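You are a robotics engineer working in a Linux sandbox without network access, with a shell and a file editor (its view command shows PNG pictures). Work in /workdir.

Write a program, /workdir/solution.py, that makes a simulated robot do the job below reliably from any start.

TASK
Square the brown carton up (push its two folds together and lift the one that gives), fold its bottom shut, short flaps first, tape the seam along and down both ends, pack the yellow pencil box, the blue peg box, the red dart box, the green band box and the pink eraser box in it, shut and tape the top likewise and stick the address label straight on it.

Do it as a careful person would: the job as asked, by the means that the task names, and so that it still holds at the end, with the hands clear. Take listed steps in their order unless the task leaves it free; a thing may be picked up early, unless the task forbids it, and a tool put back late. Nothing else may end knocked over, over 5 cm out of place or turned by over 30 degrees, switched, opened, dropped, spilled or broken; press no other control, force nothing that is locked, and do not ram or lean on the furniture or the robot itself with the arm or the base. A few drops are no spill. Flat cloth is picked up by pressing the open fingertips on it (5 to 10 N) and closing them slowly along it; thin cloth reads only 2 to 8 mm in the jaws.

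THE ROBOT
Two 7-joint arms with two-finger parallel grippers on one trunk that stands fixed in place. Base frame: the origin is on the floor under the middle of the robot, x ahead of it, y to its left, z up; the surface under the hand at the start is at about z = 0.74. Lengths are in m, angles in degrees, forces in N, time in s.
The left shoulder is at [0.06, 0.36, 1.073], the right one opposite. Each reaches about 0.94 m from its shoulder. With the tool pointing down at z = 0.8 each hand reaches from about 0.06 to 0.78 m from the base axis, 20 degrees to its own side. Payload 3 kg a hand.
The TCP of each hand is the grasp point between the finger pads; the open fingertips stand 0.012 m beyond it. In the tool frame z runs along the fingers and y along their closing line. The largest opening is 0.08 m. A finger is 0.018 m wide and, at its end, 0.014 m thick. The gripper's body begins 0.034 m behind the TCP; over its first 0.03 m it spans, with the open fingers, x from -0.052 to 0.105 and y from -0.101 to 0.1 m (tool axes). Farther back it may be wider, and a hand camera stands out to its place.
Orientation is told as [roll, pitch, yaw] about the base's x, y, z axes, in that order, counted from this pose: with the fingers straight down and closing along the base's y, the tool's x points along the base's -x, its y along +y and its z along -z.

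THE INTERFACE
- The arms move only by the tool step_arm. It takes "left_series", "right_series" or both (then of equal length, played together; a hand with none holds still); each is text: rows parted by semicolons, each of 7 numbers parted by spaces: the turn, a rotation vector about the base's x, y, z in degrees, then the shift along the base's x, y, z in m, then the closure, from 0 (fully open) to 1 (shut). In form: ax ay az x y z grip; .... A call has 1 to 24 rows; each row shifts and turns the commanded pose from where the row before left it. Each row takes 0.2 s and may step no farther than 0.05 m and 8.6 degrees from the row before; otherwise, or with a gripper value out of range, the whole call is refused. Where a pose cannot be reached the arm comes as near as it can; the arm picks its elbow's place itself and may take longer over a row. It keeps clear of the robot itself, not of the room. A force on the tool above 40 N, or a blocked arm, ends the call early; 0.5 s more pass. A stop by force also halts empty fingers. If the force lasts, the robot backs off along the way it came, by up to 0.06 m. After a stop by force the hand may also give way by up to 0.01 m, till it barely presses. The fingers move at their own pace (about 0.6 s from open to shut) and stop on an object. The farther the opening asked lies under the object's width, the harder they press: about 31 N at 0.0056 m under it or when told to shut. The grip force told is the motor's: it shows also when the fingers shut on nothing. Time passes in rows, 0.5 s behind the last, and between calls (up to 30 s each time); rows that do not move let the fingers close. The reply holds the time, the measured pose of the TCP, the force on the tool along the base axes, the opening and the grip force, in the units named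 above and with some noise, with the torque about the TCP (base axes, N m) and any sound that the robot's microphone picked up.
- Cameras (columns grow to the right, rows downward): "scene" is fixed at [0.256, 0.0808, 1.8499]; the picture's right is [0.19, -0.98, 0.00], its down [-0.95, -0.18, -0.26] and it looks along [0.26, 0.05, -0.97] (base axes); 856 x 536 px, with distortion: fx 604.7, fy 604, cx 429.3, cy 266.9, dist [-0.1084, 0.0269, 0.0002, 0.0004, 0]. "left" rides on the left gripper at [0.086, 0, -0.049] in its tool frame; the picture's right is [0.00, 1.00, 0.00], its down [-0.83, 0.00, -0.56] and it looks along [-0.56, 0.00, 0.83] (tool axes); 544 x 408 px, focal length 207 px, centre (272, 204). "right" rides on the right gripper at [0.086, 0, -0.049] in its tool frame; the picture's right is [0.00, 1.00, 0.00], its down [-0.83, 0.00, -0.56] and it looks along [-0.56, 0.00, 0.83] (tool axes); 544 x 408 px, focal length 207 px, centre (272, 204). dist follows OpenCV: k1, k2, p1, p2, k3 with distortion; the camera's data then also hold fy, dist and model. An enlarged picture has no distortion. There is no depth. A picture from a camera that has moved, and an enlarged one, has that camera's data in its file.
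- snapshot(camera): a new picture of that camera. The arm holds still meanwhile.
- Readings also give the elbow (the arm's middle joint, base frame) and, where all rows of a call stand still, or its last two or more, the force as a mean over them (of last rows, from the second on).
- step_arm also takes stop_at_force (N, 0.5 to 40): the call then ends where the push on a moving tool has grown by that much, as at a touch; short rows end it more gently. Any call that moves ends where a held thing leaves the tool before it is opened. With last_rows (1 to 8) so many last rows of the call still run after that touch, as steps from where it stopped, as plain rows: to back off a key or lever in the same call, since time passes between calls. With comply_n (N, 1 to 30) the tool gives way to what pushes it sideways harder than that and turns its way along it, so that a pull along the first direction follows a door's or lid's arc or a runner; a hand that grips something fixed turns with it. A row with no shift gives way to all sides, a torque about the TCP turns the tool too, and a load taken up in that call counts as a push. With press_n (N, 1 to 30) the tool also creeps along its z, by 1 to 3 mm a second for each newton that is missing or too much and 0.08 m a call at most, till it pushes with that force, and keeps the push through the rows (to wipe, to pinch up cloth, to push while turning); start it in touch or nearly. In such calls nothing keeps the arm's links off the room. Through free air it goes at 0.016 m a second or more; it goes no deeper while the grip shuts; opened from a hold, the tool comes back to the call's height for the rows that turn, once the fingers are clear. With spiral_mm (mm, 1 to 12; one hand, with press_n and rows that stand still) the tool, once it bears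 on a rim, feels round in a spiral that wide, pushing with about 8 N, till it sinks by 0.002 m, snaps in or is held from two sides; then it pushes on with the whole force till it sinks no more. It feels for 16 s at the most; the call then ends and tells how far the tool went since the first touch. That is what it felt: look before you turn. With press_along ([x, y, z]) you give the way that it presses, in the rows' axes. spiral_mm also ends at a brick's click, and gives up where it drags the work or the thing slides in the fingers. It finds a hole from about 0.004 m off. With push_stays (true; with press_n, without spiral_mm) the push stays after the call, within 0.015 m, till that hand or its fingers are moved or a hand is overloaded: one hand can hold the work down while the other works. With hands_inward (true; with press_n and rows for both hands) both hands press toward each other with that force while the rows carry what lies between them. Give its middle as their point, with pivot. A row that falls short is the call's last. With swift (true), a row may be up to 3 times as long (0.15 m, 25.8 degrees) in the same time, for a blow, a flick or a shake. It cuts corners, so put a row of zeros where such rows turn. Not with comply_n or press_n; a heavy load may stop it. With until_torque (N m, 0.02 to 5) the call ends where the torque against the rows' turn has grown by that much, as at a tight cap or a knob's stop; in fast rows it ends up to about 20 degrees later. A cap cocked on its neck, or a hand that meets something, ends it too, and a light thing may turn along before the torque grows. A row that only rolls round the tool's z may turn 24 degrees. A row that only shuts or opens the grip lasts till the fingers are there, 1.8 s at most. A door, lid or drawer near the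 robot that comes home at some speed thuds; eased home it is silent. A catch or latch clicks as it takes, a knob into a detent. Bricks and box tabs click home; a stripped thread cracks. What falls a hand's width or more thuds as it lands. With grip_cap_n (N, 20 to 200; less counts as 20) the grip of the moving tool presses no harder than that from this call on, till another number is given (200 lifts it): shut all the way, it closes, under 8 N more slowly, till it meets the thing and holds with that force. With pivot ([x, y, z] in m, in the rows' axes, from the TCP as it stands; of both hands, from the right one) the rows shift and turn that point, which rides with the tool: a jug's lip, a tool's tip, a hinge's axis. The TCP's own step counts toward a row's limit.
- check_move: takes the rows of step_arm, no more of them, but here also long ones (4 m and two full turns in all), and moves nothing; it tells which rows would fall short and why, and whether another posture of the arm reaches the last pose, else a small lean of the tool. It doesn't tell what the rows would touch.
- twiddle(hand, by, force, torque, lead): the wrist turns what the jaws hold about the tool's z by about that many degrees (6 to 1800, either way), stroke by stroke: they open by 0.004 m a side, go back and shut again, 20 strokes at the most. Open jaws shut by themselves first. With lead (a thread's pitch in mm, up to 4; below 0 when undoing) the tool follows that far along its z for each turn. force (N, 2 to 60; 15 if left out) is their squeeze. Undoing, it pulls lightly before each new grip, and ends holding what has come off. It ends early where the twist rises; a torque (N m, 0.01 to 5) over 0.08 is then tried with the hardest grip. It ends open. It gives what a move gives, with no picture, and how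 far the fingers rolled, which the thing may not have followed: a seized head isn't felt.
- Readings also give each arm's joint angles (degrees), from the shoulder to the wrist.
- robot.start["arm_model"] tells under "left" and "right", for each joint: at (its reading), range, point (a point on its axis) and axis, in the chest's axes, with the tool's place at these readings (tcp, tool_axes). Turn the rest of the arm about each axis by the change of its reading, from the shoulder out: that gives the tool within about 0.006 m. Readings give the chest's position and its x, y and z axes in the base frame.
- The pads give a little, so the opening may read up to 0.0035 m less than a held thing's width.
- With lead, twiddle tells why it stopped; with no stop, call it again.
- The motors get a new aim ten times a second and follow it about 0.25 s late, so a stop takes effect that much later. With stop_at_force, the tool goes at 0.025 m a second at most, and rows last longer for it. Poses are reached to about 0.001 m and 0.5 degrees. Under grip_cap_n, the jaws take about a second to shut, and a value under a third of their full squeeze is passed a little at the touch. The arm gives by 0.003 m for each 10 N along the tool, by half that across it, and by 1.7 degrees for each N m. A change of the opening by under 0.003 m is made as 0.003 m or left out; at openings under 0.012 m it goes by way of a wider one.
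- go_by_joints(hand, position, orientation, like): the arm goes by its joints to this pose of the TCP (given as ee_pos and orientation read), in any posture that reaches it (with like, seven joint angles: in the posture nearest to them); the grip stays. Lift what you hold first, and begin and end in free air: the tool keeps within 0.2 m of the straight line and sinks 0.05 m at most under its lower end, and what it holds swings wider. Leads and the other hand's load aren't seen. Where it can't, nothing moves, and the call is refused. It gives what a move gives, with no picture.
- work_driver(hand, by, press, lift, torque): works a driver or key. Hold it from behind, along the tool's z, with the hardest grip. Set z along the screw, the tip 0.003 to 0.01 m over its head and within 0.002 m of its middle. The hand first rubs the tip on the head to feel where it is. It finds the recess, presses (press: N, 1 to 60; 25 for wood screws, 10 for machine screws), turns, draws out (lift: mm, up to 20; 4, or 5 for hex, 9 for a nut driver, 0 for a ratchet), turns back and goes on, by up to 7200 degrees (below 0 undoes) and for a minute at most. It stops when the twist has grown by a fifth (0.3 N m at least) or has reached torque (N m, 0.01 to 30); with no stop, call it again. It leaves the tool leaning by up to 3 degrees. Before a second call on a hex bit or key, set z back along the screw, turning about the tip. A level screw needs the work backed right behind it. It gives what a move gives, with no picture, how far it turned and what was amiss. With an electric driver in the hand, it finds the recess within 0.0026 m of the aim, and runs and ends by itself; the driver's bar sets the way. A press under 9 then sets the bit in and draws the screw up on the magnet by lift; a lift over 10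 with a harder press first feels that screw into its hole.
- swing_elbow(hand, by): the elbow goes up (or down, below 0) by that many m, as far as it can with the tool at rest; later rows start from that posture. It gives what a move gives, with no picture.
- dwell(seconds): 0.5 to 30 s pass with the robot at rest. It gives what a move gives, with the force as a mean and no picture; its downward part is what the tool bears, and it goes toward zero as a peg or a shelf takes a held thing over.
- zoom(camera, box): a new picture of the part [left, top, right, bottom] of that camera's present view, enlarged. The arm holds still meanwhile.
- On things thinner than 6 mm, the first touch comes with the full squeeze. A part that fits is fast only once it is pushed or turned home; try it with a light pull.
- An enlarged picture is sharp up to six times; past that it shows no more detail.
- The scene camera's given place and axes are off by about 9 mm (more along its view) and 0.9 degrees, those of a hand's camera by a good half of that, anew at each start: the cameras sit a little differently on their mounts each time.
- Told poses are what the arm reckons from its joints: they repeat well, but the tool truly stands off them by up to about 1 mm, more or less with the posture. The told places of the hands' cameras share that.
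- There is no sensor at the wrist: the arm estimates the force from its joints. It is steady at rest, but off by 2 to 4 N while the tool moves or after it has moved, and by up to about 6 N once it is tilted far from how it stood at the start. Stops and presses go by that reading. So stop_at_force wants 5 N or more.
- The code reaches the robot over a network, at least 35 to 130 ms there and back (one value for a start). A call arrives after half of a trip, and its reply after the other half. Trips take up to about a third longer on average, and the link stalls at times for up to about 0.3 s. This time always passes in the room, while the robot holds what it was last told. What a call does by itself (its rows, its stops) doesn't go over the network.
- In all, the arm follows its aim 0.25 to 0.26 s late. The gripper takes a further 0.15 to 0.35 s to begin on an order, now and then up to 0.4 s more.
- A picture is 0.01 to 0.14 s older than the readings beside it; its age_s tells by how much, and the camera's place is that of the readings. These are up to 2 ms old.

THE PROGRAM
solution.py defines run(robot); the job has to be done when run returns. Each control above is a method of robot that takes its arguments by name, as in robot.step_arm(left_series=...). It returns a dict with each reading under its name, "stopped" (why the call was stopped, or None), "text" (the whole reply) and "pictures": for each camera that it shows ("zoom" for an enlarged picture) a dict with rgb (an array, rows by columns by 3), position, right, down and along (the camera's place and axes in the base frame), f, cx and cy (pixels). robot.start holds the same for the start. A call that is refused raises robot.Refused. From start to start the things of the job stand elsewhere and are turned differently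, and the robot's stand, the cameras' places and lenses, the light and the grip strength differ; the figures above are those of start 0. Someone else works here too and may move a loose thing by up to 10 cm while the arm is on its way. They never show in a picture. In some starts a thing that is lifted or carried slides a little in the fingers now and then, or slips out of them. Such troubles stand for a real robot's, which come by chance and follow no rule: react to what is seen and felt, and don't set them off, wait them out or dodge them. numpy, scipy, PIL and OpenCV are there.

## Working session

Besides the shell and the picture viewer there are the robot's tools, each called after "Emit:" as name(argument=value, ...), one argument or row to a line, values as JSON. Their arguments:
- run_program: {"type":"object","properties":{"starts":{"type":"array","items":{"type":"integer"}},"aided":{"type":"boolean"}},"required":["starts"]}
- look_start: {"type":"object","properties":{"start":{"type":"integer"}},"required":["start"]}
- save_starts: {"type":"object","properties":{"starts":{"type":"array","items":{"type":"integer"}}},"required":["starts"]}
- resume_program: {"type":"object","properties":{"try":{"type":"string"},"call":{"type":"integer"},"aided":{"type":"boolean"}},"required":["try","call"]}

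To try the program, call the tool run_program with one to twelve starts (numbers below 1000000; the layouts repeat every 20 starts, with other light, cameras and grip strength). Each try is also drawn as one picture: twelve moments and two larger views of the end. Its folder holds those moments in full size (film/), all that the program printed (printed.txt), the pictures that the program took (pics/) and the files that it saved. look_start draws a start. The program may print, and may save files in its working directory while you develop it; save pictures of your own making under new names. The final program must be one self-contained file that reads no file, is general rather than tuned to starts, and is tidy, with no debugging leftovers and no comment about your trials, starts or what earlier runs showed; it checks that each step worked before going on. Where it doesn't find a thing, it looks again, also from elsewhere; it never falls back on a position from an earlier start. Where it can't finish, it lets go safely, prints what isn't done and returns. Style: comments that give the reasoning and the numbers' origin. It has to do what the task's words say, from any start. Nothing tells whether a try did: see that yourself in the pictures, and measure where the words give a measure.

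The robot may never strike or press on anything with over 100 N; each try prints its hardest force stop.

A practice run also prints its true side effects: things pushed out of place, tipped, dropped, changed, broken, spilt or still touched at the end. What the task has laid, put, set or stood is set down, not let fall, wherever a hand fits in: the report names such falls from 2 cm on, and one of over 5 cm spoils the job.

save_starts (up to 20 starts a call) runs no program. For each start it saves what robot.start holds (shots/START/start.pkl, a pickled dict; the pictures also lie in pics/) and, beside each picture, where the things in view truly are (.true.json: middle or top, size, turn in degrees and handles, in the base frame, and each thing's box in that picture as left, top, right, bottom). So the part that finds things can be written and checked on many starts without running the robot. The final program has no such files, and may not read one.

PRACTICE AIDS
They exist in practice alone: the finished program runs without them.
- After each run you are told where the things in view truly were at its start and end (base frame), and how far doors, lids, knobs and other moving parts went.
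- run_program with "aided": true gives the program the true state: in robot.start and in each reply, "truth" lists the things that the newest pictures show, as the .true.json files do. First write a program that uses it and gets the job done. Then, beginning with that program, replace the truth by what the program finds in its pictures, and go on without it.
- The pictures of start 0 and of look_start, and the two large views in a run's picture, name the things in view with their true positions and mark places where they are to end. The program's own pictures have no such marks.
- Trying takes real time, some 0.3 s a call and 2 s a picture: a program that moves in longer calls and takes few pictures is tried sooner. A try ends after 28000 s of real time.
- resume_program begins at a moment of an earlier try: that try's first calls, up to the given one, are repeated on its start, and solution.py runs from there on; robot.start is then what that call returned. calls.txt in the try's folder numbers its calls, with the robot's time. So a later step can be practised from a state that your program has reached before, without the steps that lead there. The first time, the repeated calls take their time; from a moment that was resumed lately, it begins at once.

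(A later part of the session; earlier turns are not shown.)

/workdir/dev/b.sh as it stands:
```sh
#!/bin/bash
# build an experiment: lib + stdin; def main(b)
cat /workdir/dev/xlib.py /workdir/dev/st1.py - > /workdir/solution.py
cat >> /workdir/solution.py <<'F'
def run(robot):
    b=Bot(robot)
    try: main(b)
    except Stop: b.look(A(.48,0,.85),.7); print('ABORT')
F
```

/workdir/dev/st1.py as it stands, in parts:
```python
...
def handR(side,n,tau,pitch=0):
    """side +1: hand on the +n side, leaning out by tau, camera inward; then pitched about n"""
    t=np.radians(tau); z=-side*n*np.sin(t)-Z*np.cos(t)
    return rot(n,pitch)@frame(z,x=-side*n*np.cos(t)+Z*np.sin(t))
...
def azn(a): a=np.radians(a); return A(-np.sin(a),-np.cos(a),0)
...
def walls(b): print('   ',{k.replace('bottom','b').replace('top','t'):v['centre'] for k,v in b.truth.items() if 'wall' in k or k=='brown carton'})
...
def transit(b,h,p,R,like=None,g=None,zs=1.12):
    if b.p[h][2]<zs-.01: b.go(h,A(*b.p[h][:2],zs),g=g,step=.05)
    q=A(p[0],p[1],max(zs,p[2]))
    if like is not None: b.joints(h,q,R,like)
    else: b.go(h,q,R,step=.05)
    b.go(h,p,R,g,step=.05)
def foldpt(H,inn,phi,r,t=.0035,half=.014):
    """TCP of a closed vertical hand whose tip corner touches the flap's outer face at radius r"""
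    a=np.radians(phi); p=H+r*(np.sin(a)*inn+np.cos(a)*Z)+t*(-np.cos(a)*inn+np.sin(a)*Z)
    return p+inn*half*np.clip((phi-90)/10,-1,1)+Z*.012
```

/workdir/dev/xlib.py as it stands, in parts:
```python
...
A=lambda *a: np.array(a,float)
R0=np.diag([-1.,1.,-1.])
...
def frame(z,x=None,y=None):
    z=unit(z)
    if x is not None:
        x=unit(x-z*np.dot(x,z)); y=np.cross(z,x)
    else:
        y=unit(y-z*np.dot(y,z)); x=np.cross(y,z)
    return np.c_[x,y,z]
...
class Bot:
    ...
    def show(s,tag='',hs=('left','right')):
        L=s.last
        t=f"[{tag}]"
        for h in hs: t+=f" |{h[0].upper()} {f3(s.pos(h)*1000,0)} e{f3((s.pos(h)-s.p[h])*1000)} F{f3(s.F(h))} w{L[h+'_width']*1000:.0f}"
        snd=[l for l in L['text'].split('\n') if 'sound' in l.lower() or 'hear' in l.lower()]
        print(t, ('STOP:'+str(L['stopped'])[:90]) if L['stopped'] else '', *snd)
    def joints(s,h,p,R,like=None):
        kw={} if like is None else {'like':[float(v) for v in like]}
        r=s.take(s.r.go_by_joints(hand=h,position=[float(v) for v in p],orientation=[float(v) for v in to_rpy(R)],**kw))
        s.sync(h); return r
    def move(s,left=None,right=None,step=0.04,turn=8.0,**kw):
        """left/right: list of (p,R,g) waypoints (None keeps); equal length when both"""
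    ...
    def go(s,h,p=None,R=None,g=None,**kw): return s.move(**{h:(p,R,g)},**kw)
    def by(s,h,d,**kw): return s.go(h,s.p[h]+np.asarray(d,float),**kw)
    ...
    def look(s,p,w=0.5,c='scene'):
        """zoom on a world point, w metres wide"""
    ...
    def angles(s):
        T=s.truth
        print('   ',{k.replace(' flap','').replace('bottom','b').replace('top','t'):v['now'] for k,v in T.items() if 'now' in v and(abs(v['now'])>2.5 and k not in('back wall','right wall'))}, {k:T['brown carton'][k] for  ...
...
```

View /workdir/pics/m.png

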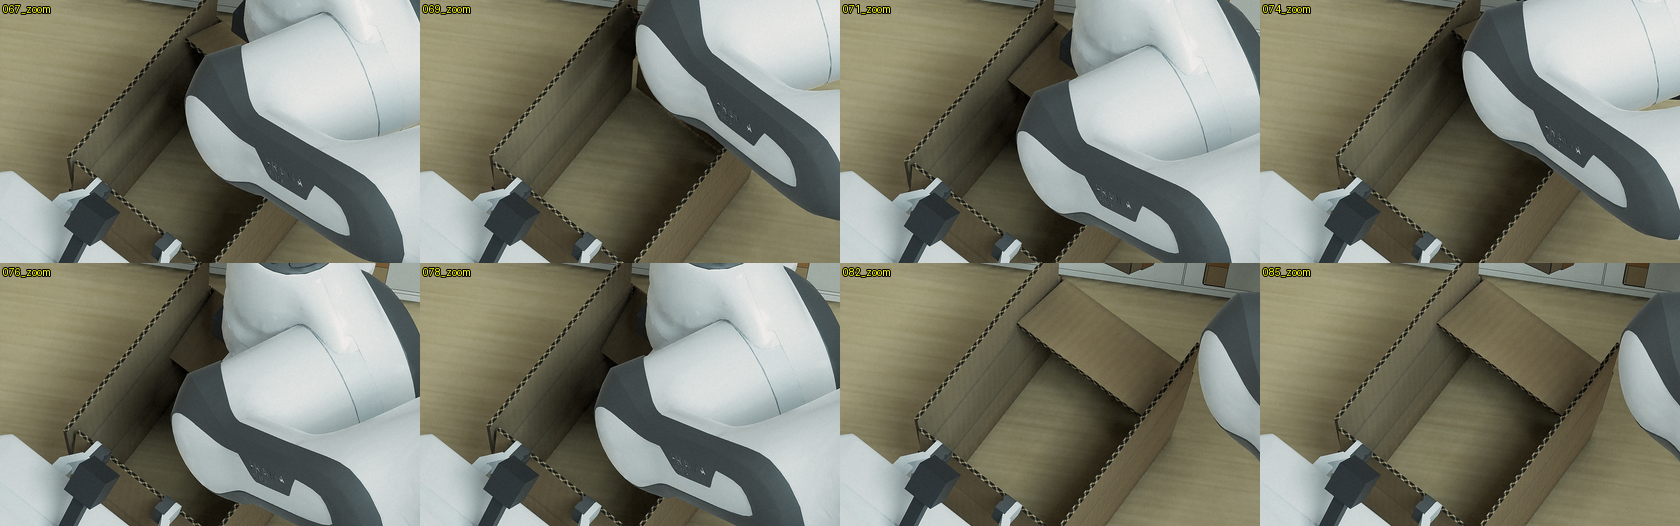

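```bash
cd /workdir
tail -1 runs/026_start8/calls.txt; dev/b.sh <<'E'
def main(b):
    c=A(.4915,-.0235,.8975); n=azn(28); s=np.cross(n,Z)
    b.by('left',s*.03+Z*.1)
    t=np.radians(20); Rf=frame(s*np.sin(t)-Z*np.cos(t),x=-s); pf=A(.582,-.071,.887)-s*.003-Rf@A(-.009,0,.012)
    transit(b,'right',pf-s*.02,Rf,g=.3,like=[20,30,0,100,0,70,-130]); b.go('right',pf,step=.01)
    h='left'; R=frame(-Z,x=-n); H=A(.401,.024,.8975)-s*.002-n*.015; inn=-s
    transit(b,h,foldpt(H,inn,0,.058)-inn*.015+Z*.03,R,g=1,like=[40,10,0,120,0,60,-80]); joints(b)
    b.go(h,foldpt(H,inn,0,.058)-inn*.01)
    cur=0
    P=lambda a:(foldpt(H,inn,a,.058-.022*a/135),R)
    def to(phi):
        nonlocal cur
        b.move(**{h:[P(a) for a in np.linspace(cur,phi,7)[1:]]},step=.012); cur=phi
        b.show(phi); b.look(c,.36); b.angles()
    for phi in(45,90,120,135): to(phi)
    b.move(left=(b.p['left']+Z*.2,),right=(b.p['right']+Z*.2-s*.03,)); b.move(left=(A(.5,.2,1.12),R0),right=(A(.45,-.25,1.12),))
    b.look(c,.36); b.angles(); walls(b)
    T=b.truth; c=(np.array(T['left wall']['centre'])+T['right wall']['centre'])/2; c[2]=.901
    def pose(side,phi,r):
        R=handR(side,n,60); a=np.radians(phi); inn=-side*n
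        p=c+side*n*.07+r*(np.sin(a)*inn+np.cos(a)*Z)+.0035*(-np.cos(a)*inn+np.sin(a)*Z)
        u=np.clip((phi-20)/20,0,1)
        return p-R@A(.009*(1-2*u),0,.012),R,.3
    for h,side,like in(('left',-1,[0,30,20,110,70,70,50]),('right',1,[-18,12,20,144,74,55,30])):
        p,R,g=pose(side,0,.055); transit(b,h,p+side*n*.02,R,g=g,like=like)
    joints(b); cur=0
    for phi in(15,30,60,88):
        As=np.linspace(cur,phi,4)[1:]; cur=phi
        b.move(left=[pose(-1,a,.055-.015*a/90) for a in As],right=[pose(1,a,.055-.015*a/90) for a in As],step=.01); b.show(phi); b.look(c,.36); b.angles()
    b.move(left=(b.p['left']+Z*.06-n*.06,),right=(b.p['right']+Z*.06+n*.06,)); b.look(c,.36); b.angles(); walls(b)
E
```

```text
69 88.6 s zoom
```

Emit:
resume_program(
  try="026_start8",
  call=69,
  aided=true,
)

```text
start 8: the program ran to its end; ended at 132 s after 29 calls; force stops 1, the hardest at 50 N; side effects: kit carton back bottom is still touched; kit carton front bottom is still touched; picture: runs/027_start8/film.png
truly, at the start (base frame, m): brown carton middle [0.478, 0.02, 0.742], turned -90.0 degrees; yellow pencil box middle [0.41, 0.441, 0.754], turned 4.0 degrees; brown carton inside top [0.438, 0.02, 0.813], turned -90.0 degrees; blue peg box middle [0.413, 0.356, 0.76], turned 4.0 degrees; red dart box middle [0.422, 0.272, 0.755], turned 4.0 degrees; green band box middle [0.521, 0.415, 0.761], turned 4.0 degrees; pink eraser box middle [0.528, 0.315, 0.757], turned 4.0 degrees; address label middle [0.522, -0.485, 0.815], turned -90.0 degrees; brown carton back top flap middle [0.559, -0.12, 0.751], turned to 0.0 degrees (shut 90.0, open 0.0); brown carton front top flap middle [0.559, 0.02, 0.742], turned to 0.0 degrees (shut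 90.0, open 0.0); brown carton left top flap middle [0.555, 0.05, 0.748], turned to 0.0 degrees (shut 90.0, open 0.0); brown carton back wall middle [0.478, -0.12, 0.751], turned to 178.0 degrees (shut 90.0, open 0.0); brown carton left wall middle [0.478, 0.05, 0.748], turned to 2.0 degrees (shut 90.0, open 0.0); carton leaflet middle [0.788, -0.055, 0.873], turned -90.0 degrees; brown carton back bottom flap middle [0.397, -0.12, 0.751], turned to 0.0 degrees (shut 90.0, open 0.0); brown carton front bottom flap middle [0.397, 0.02, 0.742], turned to 0.0 degrees (shut 90.0, open 0.0)
truly, at the end (base frame, m): brown carton middle [0.525, 0.047, 0.856], turned 152.0 degrees; yellow pencil box middle [0.41, 0.441, 0.754], turned 4.0 degrees; brown carton inside top [0.491, -0.016, 0.896], turned 152.0 degrees; blue peg box middle [0.413, 0.356, 0.76], turned 4.0 degrees; red dart box middle [0.422, 0.272, 0.755], turned 4.0 degrees; green band box middle [0.521, 0.415, 0.761], turned 4.0 degrees; pink eraser box middle [0.528, 0.315, 0.757], turned 4.0 degrees; address label middle [0.522, -0.485, 0.815], turned -90.0 degrees; brown carton back bottom flap middle [0.458, -0.076, 0.938], turned to 5.5 degrees (shut 90.0, open 0.0); brown carton front bottom flap middle [0.523, 0.043, 0.938], turned to 6.9 degrees (shut 90.0, open 0.0); brown carton back wall middle [0.457, -0.079, 0.856], turned to 90.5 degrees (shut 90.0, open 0.0); brown carton right bottom flap middle [0.429, 0.017, 0.914], turned to 63.1 degrees (shut 90.0, open 0.0); brown carton left bottom flap middle [0.551, -0.048, 0.91], turned to 70.3 degrees (shut 90.0, open 0.0); brown carton right wall middle [0.401, 0.031, 0.856], turned to 89.5 degrees (shut 90.0, open 0.0); brown carton left wall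 middle [0.581, -0.064, 0.856], turned to 89.5 degrees (shut 90.0, open 0.0); brown carton back top flap middle [0.457, -0.08, 0.775], turned to -0.3 degrees (shut 90.0, open 0.0)
truly, parts that move: brown carton back top flap turns from 90 (shut) to 0 (open) degrees: 0 at the start, -0.4 to 1.3 on the way, -0.3 at the end; brown carton front top flap turns from 90 (shut) to 0 (open) degrees: 0 at the start, 0 to 1.5 on the way, 1.5 at the end; brown carton left top flap turns from 90 (shut) to 0 (open) degrees: 0 at the start, 0 to 0 on the way, 0 at the end; brown carton back wall turns from 90 (shut) to 0 (open) degrees: 178 at the start, 90.3 to 178 on the way, 90.5 at the end; brown carton left wall turns from 90 (shut) to 0 (open) degrees: 2 at the start, 2 to 89.7 on the way, 89.5 at the end; brown carton back bottom flap turns from 90 (shut) to 0 (open) degrees: 0 at the start, -0.3 to 6.1 on the way, 5.5 at the end; brown carton front bottom flap turns from 90 (shut) to 0 (open) degrees: 0 at the start, -1.3 to 6.9 on the way, 6.9 at the end; brown carton left bottom flap turns from 90 (shut) to 0 (open) degrees: 0 at the start, 0 to 138.2 on the way, 70.3 at the end
   q [40.8, -12.0, 3.1, 143.9, 0.7, 47.9, -74.7] [9.1, 29.6, 16.3, 104.2, 8.6, 59.7, -132.6]
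[45] |L (427,27,951) e(0.3,-0.0,3.4) F(-0.9,0.0,6.1) w0 |R (596,-79,896) e(0.6,-0.5,0.5) F(2.3,0.8,1.2) w56 
    {'right b': 40.0, 'left wall': 87.3, 'left b': 70.4} {'centre': [0.529, 0.04, 0.856], 'yaw': 153.0, 'tilt': 90}
[90] |L (448,16,914) e(-0.6,0.4,1.1) F(-2.3,2.6,3.4) w0 |R (597,-79,896) e(1.0,-0.6,0.7) F(1.4,1.5,1.4) w56 
    {'right b': 88.0, 'left wall': 87.3, 'left b': 70.4} {'centre': [0.53, 0.041, 0.856], 'yaw': 154.0, 'tilt': 90}
[120] |L (454,13,897) e(1.4,-0.5,3.4) F(3.2,-1.1,6.8) w0 |R (595,-78,895) e(-0.4,0.1,0.0) F(0.4,2.0,2.3) w56 
    {'right b': 112.8, 'left wall': 87.0, 'left b': 70.4} {'centre': [0.529, 0.042, 0.857], 'yaw': 154.0, 'tilt': 90}
[135] |L (450,15,895) e(2.7,-1.3,8.6) F(4.5,-2.9,14.2) w0 |R (596,-78,895) e(-0.1,-0.2,0.2) F(0.6,2.1,2.4) w56 
    {'right b': 116.7, 'left wall': 86.9, 'left b': 70.4} {'centre': [0.526, 0.043, 0.859], 'yaw': 154.0, 'tilt': 90}
    {'right b': 62.9, 'left b': 70.2, 'left wall': 87.2} {'centre': [0.519, 0.046, 0.856], 'yaw': 153.0, 'tilt': 90}
    {'brown carton': [0.519, 0.046, 0.856], 'back wall': [0.448, -0.079, 0.856], 'right wall': [0.393, 0.03, 0.856], 'left wall': [0.574, -0.063, 0.856]}
   q [-16.3, 23.3, 33.1, 118.5, 50.1, 68.5, 47.4] [19.7, -10.9, 8.6, 157.8, 124.4, 37.2, 32.5]
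[15] |L (523,57,952) e(4.6,8.0,0.8) F(8.8,14.1,1.0) w56 |R (446,-89,951) e(-1.9,-6.5,0.2) F(-8.1,-13.5,0.9) w56 
    {'back b': 6.1, 'front b': 6.8, 'right b': 63.1, 'left b': 70.2, 'left wall': 89.7} {'centre': [0.521, 0.047, 0.856], 'yaw': 152.0, 'tilt': 90}
[stop] |L (526,58,954) e(0.0,0.0,0.0) F(3.6,4.5,-0.5) w56 |R (449,-88,949) e(0.0,0.0,0.0) F(-0.8,-1.8,-1.7) w56 STOP:stopped in row 3 (right hand): the force on the tool passed its limit at 50 N (the reading
ABORT
```

```bash
cd /workdir; python3 dev/mont.py last 4 420 -8:
```

```text
/workdir/runs/027_start8 8 (1680, 526)
```

View /workdir/pics/m.png

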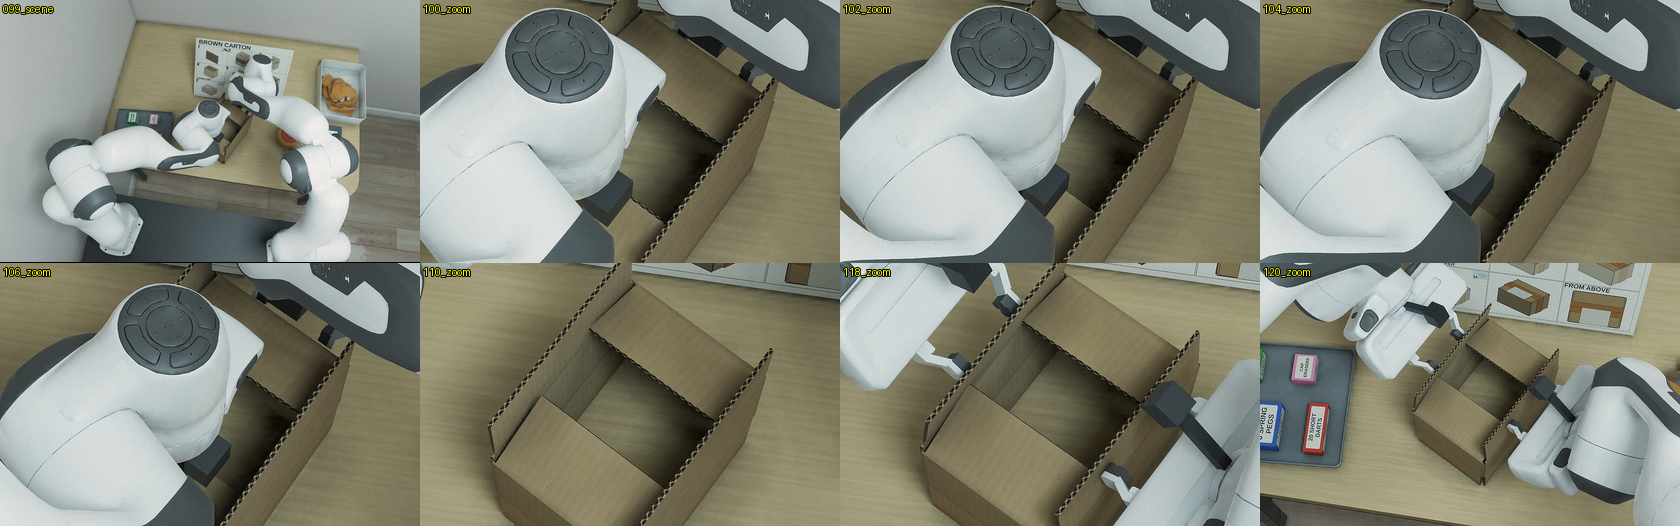

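```bash
cd /workdir; ls; ls dev; cat dev/xlib.py
```

```text
dev
pics
runs
shots
show_true.py
solution.py
start0
b.sh
kin.py
lay.py
mont.py
rect.py
st1.py
xlib.py
import numpy as np, cv2, json, math
from scipy.spatial.transform import Rotation as Rot
np.set_printoptions(precision=4, suppress=True, linewidth=200)
A=lambda *a: np.array(a,float)
R0=np.diag([-1.,1.,-1.])
X,Y,Z=np.eye(3)
def unit(v): v=np.asarray(v,float); return v/np.linalg.norm(v)
def rot(axis,deg): return Rot.from_rotvec(unit(axis)*np.radians(deg)).as_matrix()
def rpy(r,p,y): return Rot.from_euler('xyz',[r,p,y],degrees=True).as_matrix()@R0
def to_rpy(R): return Rot.from_matrix(R@R0.T).as_euler('xyz',degrees=True)
def frame(z,x=None,y=None):
    z=unit(z)
    if x is not None:
        x=unit(x-z*np.dot(x,z)); y=np.cross(z,x)
    else:
        y=unit(y-z*np.dot(y,z)); x=np.cross(y,z)
    return np.c_[x,y,z]
def f3(v,n=1): return '('+','.join(f'{x:.{n}f}' for x in v)+')'
def box_pts(x,y,z): return [(a,b,c) for a in x for b in y for c in z]
HAND=np.array(box_pts((-.022,.022),(-.102,.102),(-.034,-.1))+box_pts((-.054,-.03),(-.02,.02),(-.045,-.082))+box_pts((.073,.11),(-.02,.02),(-.05,-.083))+[(.046*np.cos(a),.046*np.sin(a),z) for a in np.arange(8)*np.pi/4 for z in(-.11,-.16)]+[(.06*np.cos(a),.06*np.sin(a),-.25) for a in np.arange(8)*np.pi/4])
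def low(p,R): q=p+HAND@R.T; return q[q[:,2].argmin()]
class Stop(Exception): pass
class Bot:
    def __init__(s,robot):
        s.r=robot; s.last=None; s.p={}; s.R={}; s.g={}; s.n=0
        st=robot.start
        if 'left_ee_pos' not in st: st=robot.dwell(seconds=0.5)
        s.take(st); s.sync('left'); s.sync('right')
        for h in('left','right'): s.g[h]=1.0 if st[h+'_gripper_force']>5 else float(np.clip(1-st[h+'_width']/0.08,0,1))
    def take(s,r):
        if 'left_ee_pos' in r: s.last=r
        return r
    def pos(s,h): return np.array(s.last[h+'_ee_pos'])
    def ori(s,h): return rpy(*s.last[h+'_orientation'])
    def F(s,h): return np.array(s.last.get(h+'_mean force',s.last[h+'_ft_force']))
    def sync(s,h): s.p[h]=s.pos(h); s.R[h]=s.ori(h)
    def show(s,tag='',hs=('left','right')):
        L=s.last
        t=f"[{tag}]"
        for h in hs: t+=f" |{h[0].upper()} {f3(s.pos(h)*1000,0)} e{f3((s.pos(h)-s.p[h])*1000)} F{f3(s.F(h))} w{L[h+'_width']*1000:.0f}"
        snd=[l for l in L['text'].split('\n') if 'sound' in l.lower() or 'hear' in l.lower()]
        print(t, ('STOP:'+str(L['stopped'])[:90]) if L['stopped'] else '', *snd)
    def joints(s,h,p,R,like=None):
        kw={} if like is None else {'like':[float(v) for v in like]}
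        r=s.take(s.r.go_by_joints(hand=h,position=[float(v) for v in p],orientation=[float(v) for v in to_rpy(R)],**kw))
        s.sync(h); return r
    def move(s,left=None,right=None,step=0.04,turn=8.0,**kw):
        """left/right: list of (p,R,g) waypoints (None keeps); equal length when both"""
        ways={h:w for h,w in(('left',left),('right',right)) if w is not None}
        ways={h:([w] if isinstance(w,tuple) else w) for h,w in ways.items()}
        n=max(len(w) for w in ways.values())
        cur={h:(s.p[h],s.R[h],s.g[h]) for h in ways}; rows={h:[] for h in ways}
        for i in range(n):
            tg={}
            for h,w in ways.items():
                q=list(w[min(i,len(w)-1)])+[None]*2
                tg[h]=tuple(cur[h][k] if q[k] is None else (np.asarray(q[k],float) if k<2 else q[k]) for k in range(3))
            m=1
            for h in ways:
                w=Rot.from_matrix(tg[h][1]@cur[h][1].T).as_rotvec(degrees=True)
                m=max(m,math.ceil(np.linalg.norm(tg[h][0]-cur[h][0])/step-1e-6),math.ceil(np.linalg.norm(w)/turn-1e-6))
            for h in ways:
                w=Rot.from_matrix(tg[h][1]@cur[h][1].T).as_rotvec(degrees=True)
                for k in range(1,m+1):
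                    rows[h].append((cur[h][0]+(tg[h][0]-cur[h][0])*k/m,Rot.from_rotvec(w*k/m,degrees=True).as_matrix()@cur[h][1],tg[h][2]))
                cur[h]=tg[h]
        N=len(next(iter(rows.values())))
        for h in rows:
            q=min((low(p,R) for p,R,g in rows[h]),key=lambda q:q[2])
            if q[2]<.765: print('  LOW',h,f3(q,3))
        for a in range(0,N,24):
            args={}
            for h in ways:
                p,R=s.p[h],s.R[h]; t=[]
                for q,Q,g in rows[h][a:a+24]:
                    w=Rot.from_matrix(Q@R.T).as_rotvec(degrees=True)
                    t.append(' '.join(f'{v:.4f}' for v in w)+' '+' '.join(f'{v:.6f}' for v in q-p)+f' {g:.4f}'); p,R=q,Q
                args[h+'_series']='; '.join(t); s.p[h],s.R[h],s.g[h]=p,R,g
            r=s.take(s.r.step_arm(**args,**kw))
            if r['stopped'] or kw.get('press_n') or kw.get('comply_n'):
                for h in ways: s.sync(h)
            if r['stopped']:
                for h in('left','right'): s.sync(h)
                if not kw.get('stop_at_force'): s.show('stop'); raise SystemExit if 0 else Stop()
                break
        return r
    def go(s,h,p=None,R=None,g=None,**kw): return s.move(**{h:(p,R,g)},**kw)
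    def by(s,h,d,**kw): return s.go(h,s.p[h]+np.asarray(d,float),**kw)
    def wait(s,t=0.5): return s.take(s.r.dwell(seconds=t))
    def snap(s,c='scene'):
        r=s.r.snapshot(camera=c); s.truth={t['name'].replace('brown carton ',''):t for t in r.get('truth',[])}; return r['pictures'][c]
    def look(s,p,w=0.5,c='scene'):
        """zoom on a world point, w metres wide"""
        if c=='scene':
            if not hasattr(s,'cam'):
                s.cam=s.r.start.get('pictures',{}).get('scene') or s.snap()
            k=s.cam
        else:
            R=s.ori(c); k=dict(position=s.pos(c)+R@A(.086,0,-.049),right=R@Y,down=R@A(-.827,0,-.562),along=R@A(-.562,0,.827),f=206.9,cx=272,cy=204)
        d=np.asarray(p)-k['position']; z=d@k['along']; u=k['cx']+k['f']*(d@k['right'])/z; v=k['cy']+k['f']*(d@k['down'])/z; a=k['f']*w/2/z
        W,H=(856,536) if c=='scene' else (544,408); b=a*H/W
        u=min(max(u,a),W-a); v=min(max(v,b),H-b)
        r=s.r.zoom(camera=c,box=[int(max(0,u-a)),int(max(0,v-b)),int(min(W,u+a)),int(min(H,v+b))])
        s.truth={t['name'].replace('brown carton ',''):t for t in r.get('truth',[])}
        return r['pictures']['zoom']
    def angles(s):
        T=s.truth
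        print('   ',{k.replace(' flap','').replace('bottom','b').replace('top','t'):v['now'] for k,v in T.items() if 'now' in v and(abs(v['now'])>2.5 and k not in('back wall','right wall'))}, {k:T['brown carton'][k] for k in('centre','yaw','tilt')} if 'brown carton' in T else '')
CAM_P=A(.086,0,-.049); CAM_R=np.c_[Y,A(-.8268,0,-.5625),A(-.5625,0,.8268)]
def cam_pose(eye,target,down):
    """tool pose that puts the hand camera at eye, looking at target, picture-down along down"""
    Rc=frame(np.asarray(target,float)-eye,y=np.asarray(down,float)); R=Rc@CAM_R.T
    return np.asarray(eye)-R@CAM_P,R
def gunpose(al,roller,s=-X,ug=-.195,dw=0.):
    u=-(s*np.cos(np.radians(al))+Z*np.sin(np.radians(al))); w=np.cross(Z,s); v=np.cross(w,u)
    return np.asarray(roller)+ug*u+.034*v+dw*w,frame(-w,x=-u)
def mom(b,h): return f3(b.last[h+'_moment'],2)
```

```bash
cd /workdir; cat dev/st1.py; cat dev/b.sh; cat dev/kin.py; ls -d */ ; ls tries 2>/dev/null | tail -5
```

```text
T0=.74
def handR(side,n,tau,pitch=0):
    """side +1: hand on the +n side, leaning out by tau, camera inward; then pitched about n"""
    t=np.radians(tau); z=-side*n*np.sin(t)-Z*np.cos(t)
    return rot(n,pitch)@frame(z,x=-side*n*np.cos(t)+Z*np.sin(t))
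TIP=A(.009,0,.012)
def square(b,M,e,log=True):
    """M: front/right joint on the table, e: unit along the carton toward the left fold"""
    t=.0035; n=-e
    def st(th,ps,pre,tl=10,tr=0,dz=0):
        th,ps=np.radians([th,ps]); o=t*max(np.sin(ps),np.sin(th-ps))
        L=M+e*(.2*np.cos(ps)+o-pre)+Z*(.0041+.2*np.sin(ps)+dz); R=M-e*(.14*np.cos(th-ps)+o-pre)+Z*(-.0028+.14*np.sin(th-ps)+dz)
        Q=handR(-1,n,tl); P=handR(1,n,tr)
        return (L-Q@TIP,Q,.3),(R-P@TIP,P,.3)
    def to(*a,**k):
        l,r=st(*a,**k); b.move(left=l,right=r,step=.015)
    def dia(th,**k): return st(th,th/2,0,tl=max(10,th/2-15),tr=max(0,th/2-15),dz=.002,**k)
    l,r=st(2,0,-.005,dz=.08); b.move(left=l,right=r)
    to(2,0,-.005,dz=.012); to(2,0,-.005); to(2,0,.01); b.show('push'); to(10,8,.01); to(16,14,.002); to(24,16,.001,dz=.002); to(32,18,0,dz=.002); b.show(32)
    ls,rs=zip(*[dia(a) for a in np.linspace(32,143,26)[1:]]); b.move(left=list(ls),right=list(rs),step=.015); b.show(143)

def cframe(n,up):
    """carton frame: columns s (along the seam), n (across, to the right hand), up"""
    n=unit(n); up=unit(up-n*(up@n)); return np.c_[np.cross(n,up),n,up]
def azn(a): a=np.radians(a); return A(-np.sin(a),-np.cos(a),0)
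def tumble(b,c0,B0,c1,B1,g0,grip=A(0,0,0),tau=68,half=.0735,pre=.004,lift=.035,g=.35,strut=None):
    """c0,B0 / c1,B1: pose before/after (column 1 = press axis); grip: world offset of the grip point before"""
    w=Rot.from_matrix(B1@B0.T).as_rotvec(); n0=B0[:,1]; nh=unit(n0*A(1,1,0)); Rw=cframe(n0,Z)@cframe(nh,Z).T
    def st(f,pre,up=0):
        Q=Rot.from_rotvec(w*f).as_matrix(); c=c0+(c1-c0)*f+Z*(up+lift*abs(np.sin(np.pi*f))**.7); o=[]
        for side in(-1,1):
            R=Q@Rw@handR(side,nh,tau,g0); p=c+Q@(grip+side*(n0 if strut is None else strut)*(half-pre)); o.append((p-R@TIP,R,g))
        return o
    def to(*a,step=.015,**k):
        l,r=st(*a,**k); b.move(left=l,right=r,step=step)
    to(0,-.04,up=.03,step=.04); to(0,-.015); to(0,pre,step=.006); b.show('press')
    ls,rs=zip(*[st(f,pre,.006) for f in np.linspace(0,1,15)]); b.move(left=list(ls),right=list(rs),step=.015); b.show('turned')
    to(1,pre,.001,step=.003); b.show('down'); to(1,-.02,.001,step=.008); to(1,-.04,.05,step=.03)
def walls(b): print('   ',{k.replace('bottom','b').replace('top','t'):v['centre'] for k,v in b.truth.items() if 'wall' in k or k=='brown carton'})
def joints(b): print('   q',b.last['left_joint angles'],b.last['right_joint angles'])
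def stand(b,h,c0,B0,grip,c1,B1,eps=35,clear=.006,dry=False,cam=-1):
    """pinch a long flap (grip: world point) and turn the carton from c0,B0 to c1,B1"""
    s,n,up=B0.T; e=np.radians(eps); R=frame(-up*np.cos(e)+s*np.sin(e),x=cam*(s*np.cos(e)+up*np.sin(e)))
    w=Rot.from_matrix(B1@B0.T).as_rotvec(); P=[]
    corners=np.array(box_pts((-.1035,.1035),(-.07,.07),(-.1155,.1155)))@B0.T
    for f in np.linspace(0,1,16):
        Q=Rot.from_rotvec(w*f).as_matrix(); c=c0+(c1-c0)*f
        if 0<f<1: c[2]=T0-(corners@Q.T)[:,2].min()+clear
        P.append((c+Q@(grip-c0),Q@R))
    if dry: return P
    b.go(h,grip+up*.06+Z*.1,R,.55); b.go(h,grip+up*.04); b.go(h,grip,step=.015); b.show('at',[h]); b.go(h,g=1); b.wait(); b.show('pinch',[h])
    b.move(**{h:P[1:8]},step=.03); b.look(c0,.6); b.angles(); b.move(**{h:P[8:]},step=.03); b.show('stood',[h]); b.look(c1,.6); b.angles(); b.go(h,g=.6); b.wait(); b.by(h,Z*.06)
def transit(b,h,p,R,like=None,g=None,zs=1.12):
    if b.p[h][2]<zs-.01: b.go(h,A(*b.p[h][:2],zs),g=g,step=.05)
    q=A(p[0],p[1],max(zs,p[2]))
    if like is not None: b.joints(h,q,R,like)
    else: b.go(h,q,R,step=.05)
    b.go(h,p,R,g,step=.05)
def foldpt(H,inn,phi,r,t=.0035,half=.014):
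    """TCP of a closed vertical hand whose tip corner touches the flap's outer face at radius r"""
    a=np.radians(phi); p=H+r*(np.sin(a)*inn+np.cos(a)*Z)+t*(-np.cos(a)*inn+np.sin(a)*Z)
    return p+inn*half*np.clip((phi-90)/10,-1,1)+Z*.012
#!/bin/bash
# build an experiment: lib + stdin; def main(b)
cat /workdir/dev/xlib.py /workdir/dev/st1.py - > /workdir/solution.py
cat >> /workdir/solution.py <<'F'
def run(robot):
    b=Bot(robot)
    try: main(b)
    except Stop: b.look(A(.48,0,.85),.7); print('ABORT')
F
import pickle,numpy as np,sys
sys.path.insert(0,'/workdir/dev')
from xlib import *
class Arm:
    def __init__(s,m,chest=A(0,0,1.073)):
        s.at=np.array(m['at']); s.lo,s.hi=np.array(m['range']).T; s.pt=np.array(m['point'])+chest; s.ax=np.array([unit(a) for a in m['axis']])
        s.tcp=np.array(m['tcp'])+chest; s.R=np.array(m['tool_axes']).T
        u,_,v=np.linalg.svd(s.R); s.R=u@v
    def fk(s,q):
        Q=Rot.from_rotvec(s.ax*np.radians(q-s.at)[:,None]).as_matrix()
        R=np.eye(3); t=np.zeros(3); P=[];W=[]
        for i in range(7):
            P.append(R@s.pt[i]+t); W.append(R@s.ax[i]); t=t+R@(s.pt[i]-Q[i]@s.pt[i]); R=R@Q[i]
        return R@s.tcp+t,R@s.R,np.array(P),np.array(W)
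    def ik(s,p,R,q,n=60,pull=None,k=0.0):
        q=np.array(q,float)
        for it in range(n):
            a,Q,P,W=s.fk(q); e=np.r_[p-a,.3*Rot.from_matrix(R@Q.T).as_rotvec()]
            J=np.r_[np.cross(W,a-P).T,.3*W.T]
            free=np.ones(7)
            for _ in range(3):
                Jf=J*free; Ji=Jf.T@np.linalg.inv(Jf@Jf.T+1e-4*np.eye(6)); d=Ji@e
                if pull is not None and it<n-8: d=d+(np.diag(free)-Ji@Jf)@np.radians(pull-q)*k
                d=np.degrees(d); d*=min(1,15/max(np.abs(d).max(),1e-9))
                hit=((q+d>s.hi)|(q+d<s.lo))&(free>0)
                if not hit.any(): break
                free[hit]=0
            q=np.clip(q+d,s.lo,s.hi)
            if pull is None and np.linalg.norm(e)<1e-5: break
        return q,np.linalg.norm(e)
    def margin(s,q): return np.minimum(q-s.lo,s.hi-q).min()
st=pickle.load(open('/workdir/shots/8/start.pkl','rb'))
ARM={h:Arm(st['arm_model'][h]) for h in('left','right')}
Q0={h:np.array(st[h+'_joint angles']) for h in ARM}
def family(h,p,R,n=60,seed=0):
    a=ARM[h]; rng=np.random.default_rng(seed); out=[]
    for i in range(n):
        q,e=a.ik(p,R,rng.uniform(a.lo,a.hi))
        if e<1e-4 and all(np.abs(q-o).max()>20 for o in out): out.append(q)
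    return sorted(out,key=lambda q:-a.margin(q))
def path(h,poses,q,quiet=False,every=1):
    a=ARM[h]; Q=[]
    for i,(p,R) in enumerate(poses):
        q,e=a.ik(p,R,q); Q.append(q)
        if not quiet and i%every==0: P=a.fk(q)[2]; print(f3(p,3),f3(q,0),f'm{a.margin(q):.0f} e{e*1000:.1f} elbow{f3(P[3],2)} wrist{f3(P[5],2)}')
    return np.array(Q)
dev/
pics/
runs/
shots/
start0/
```

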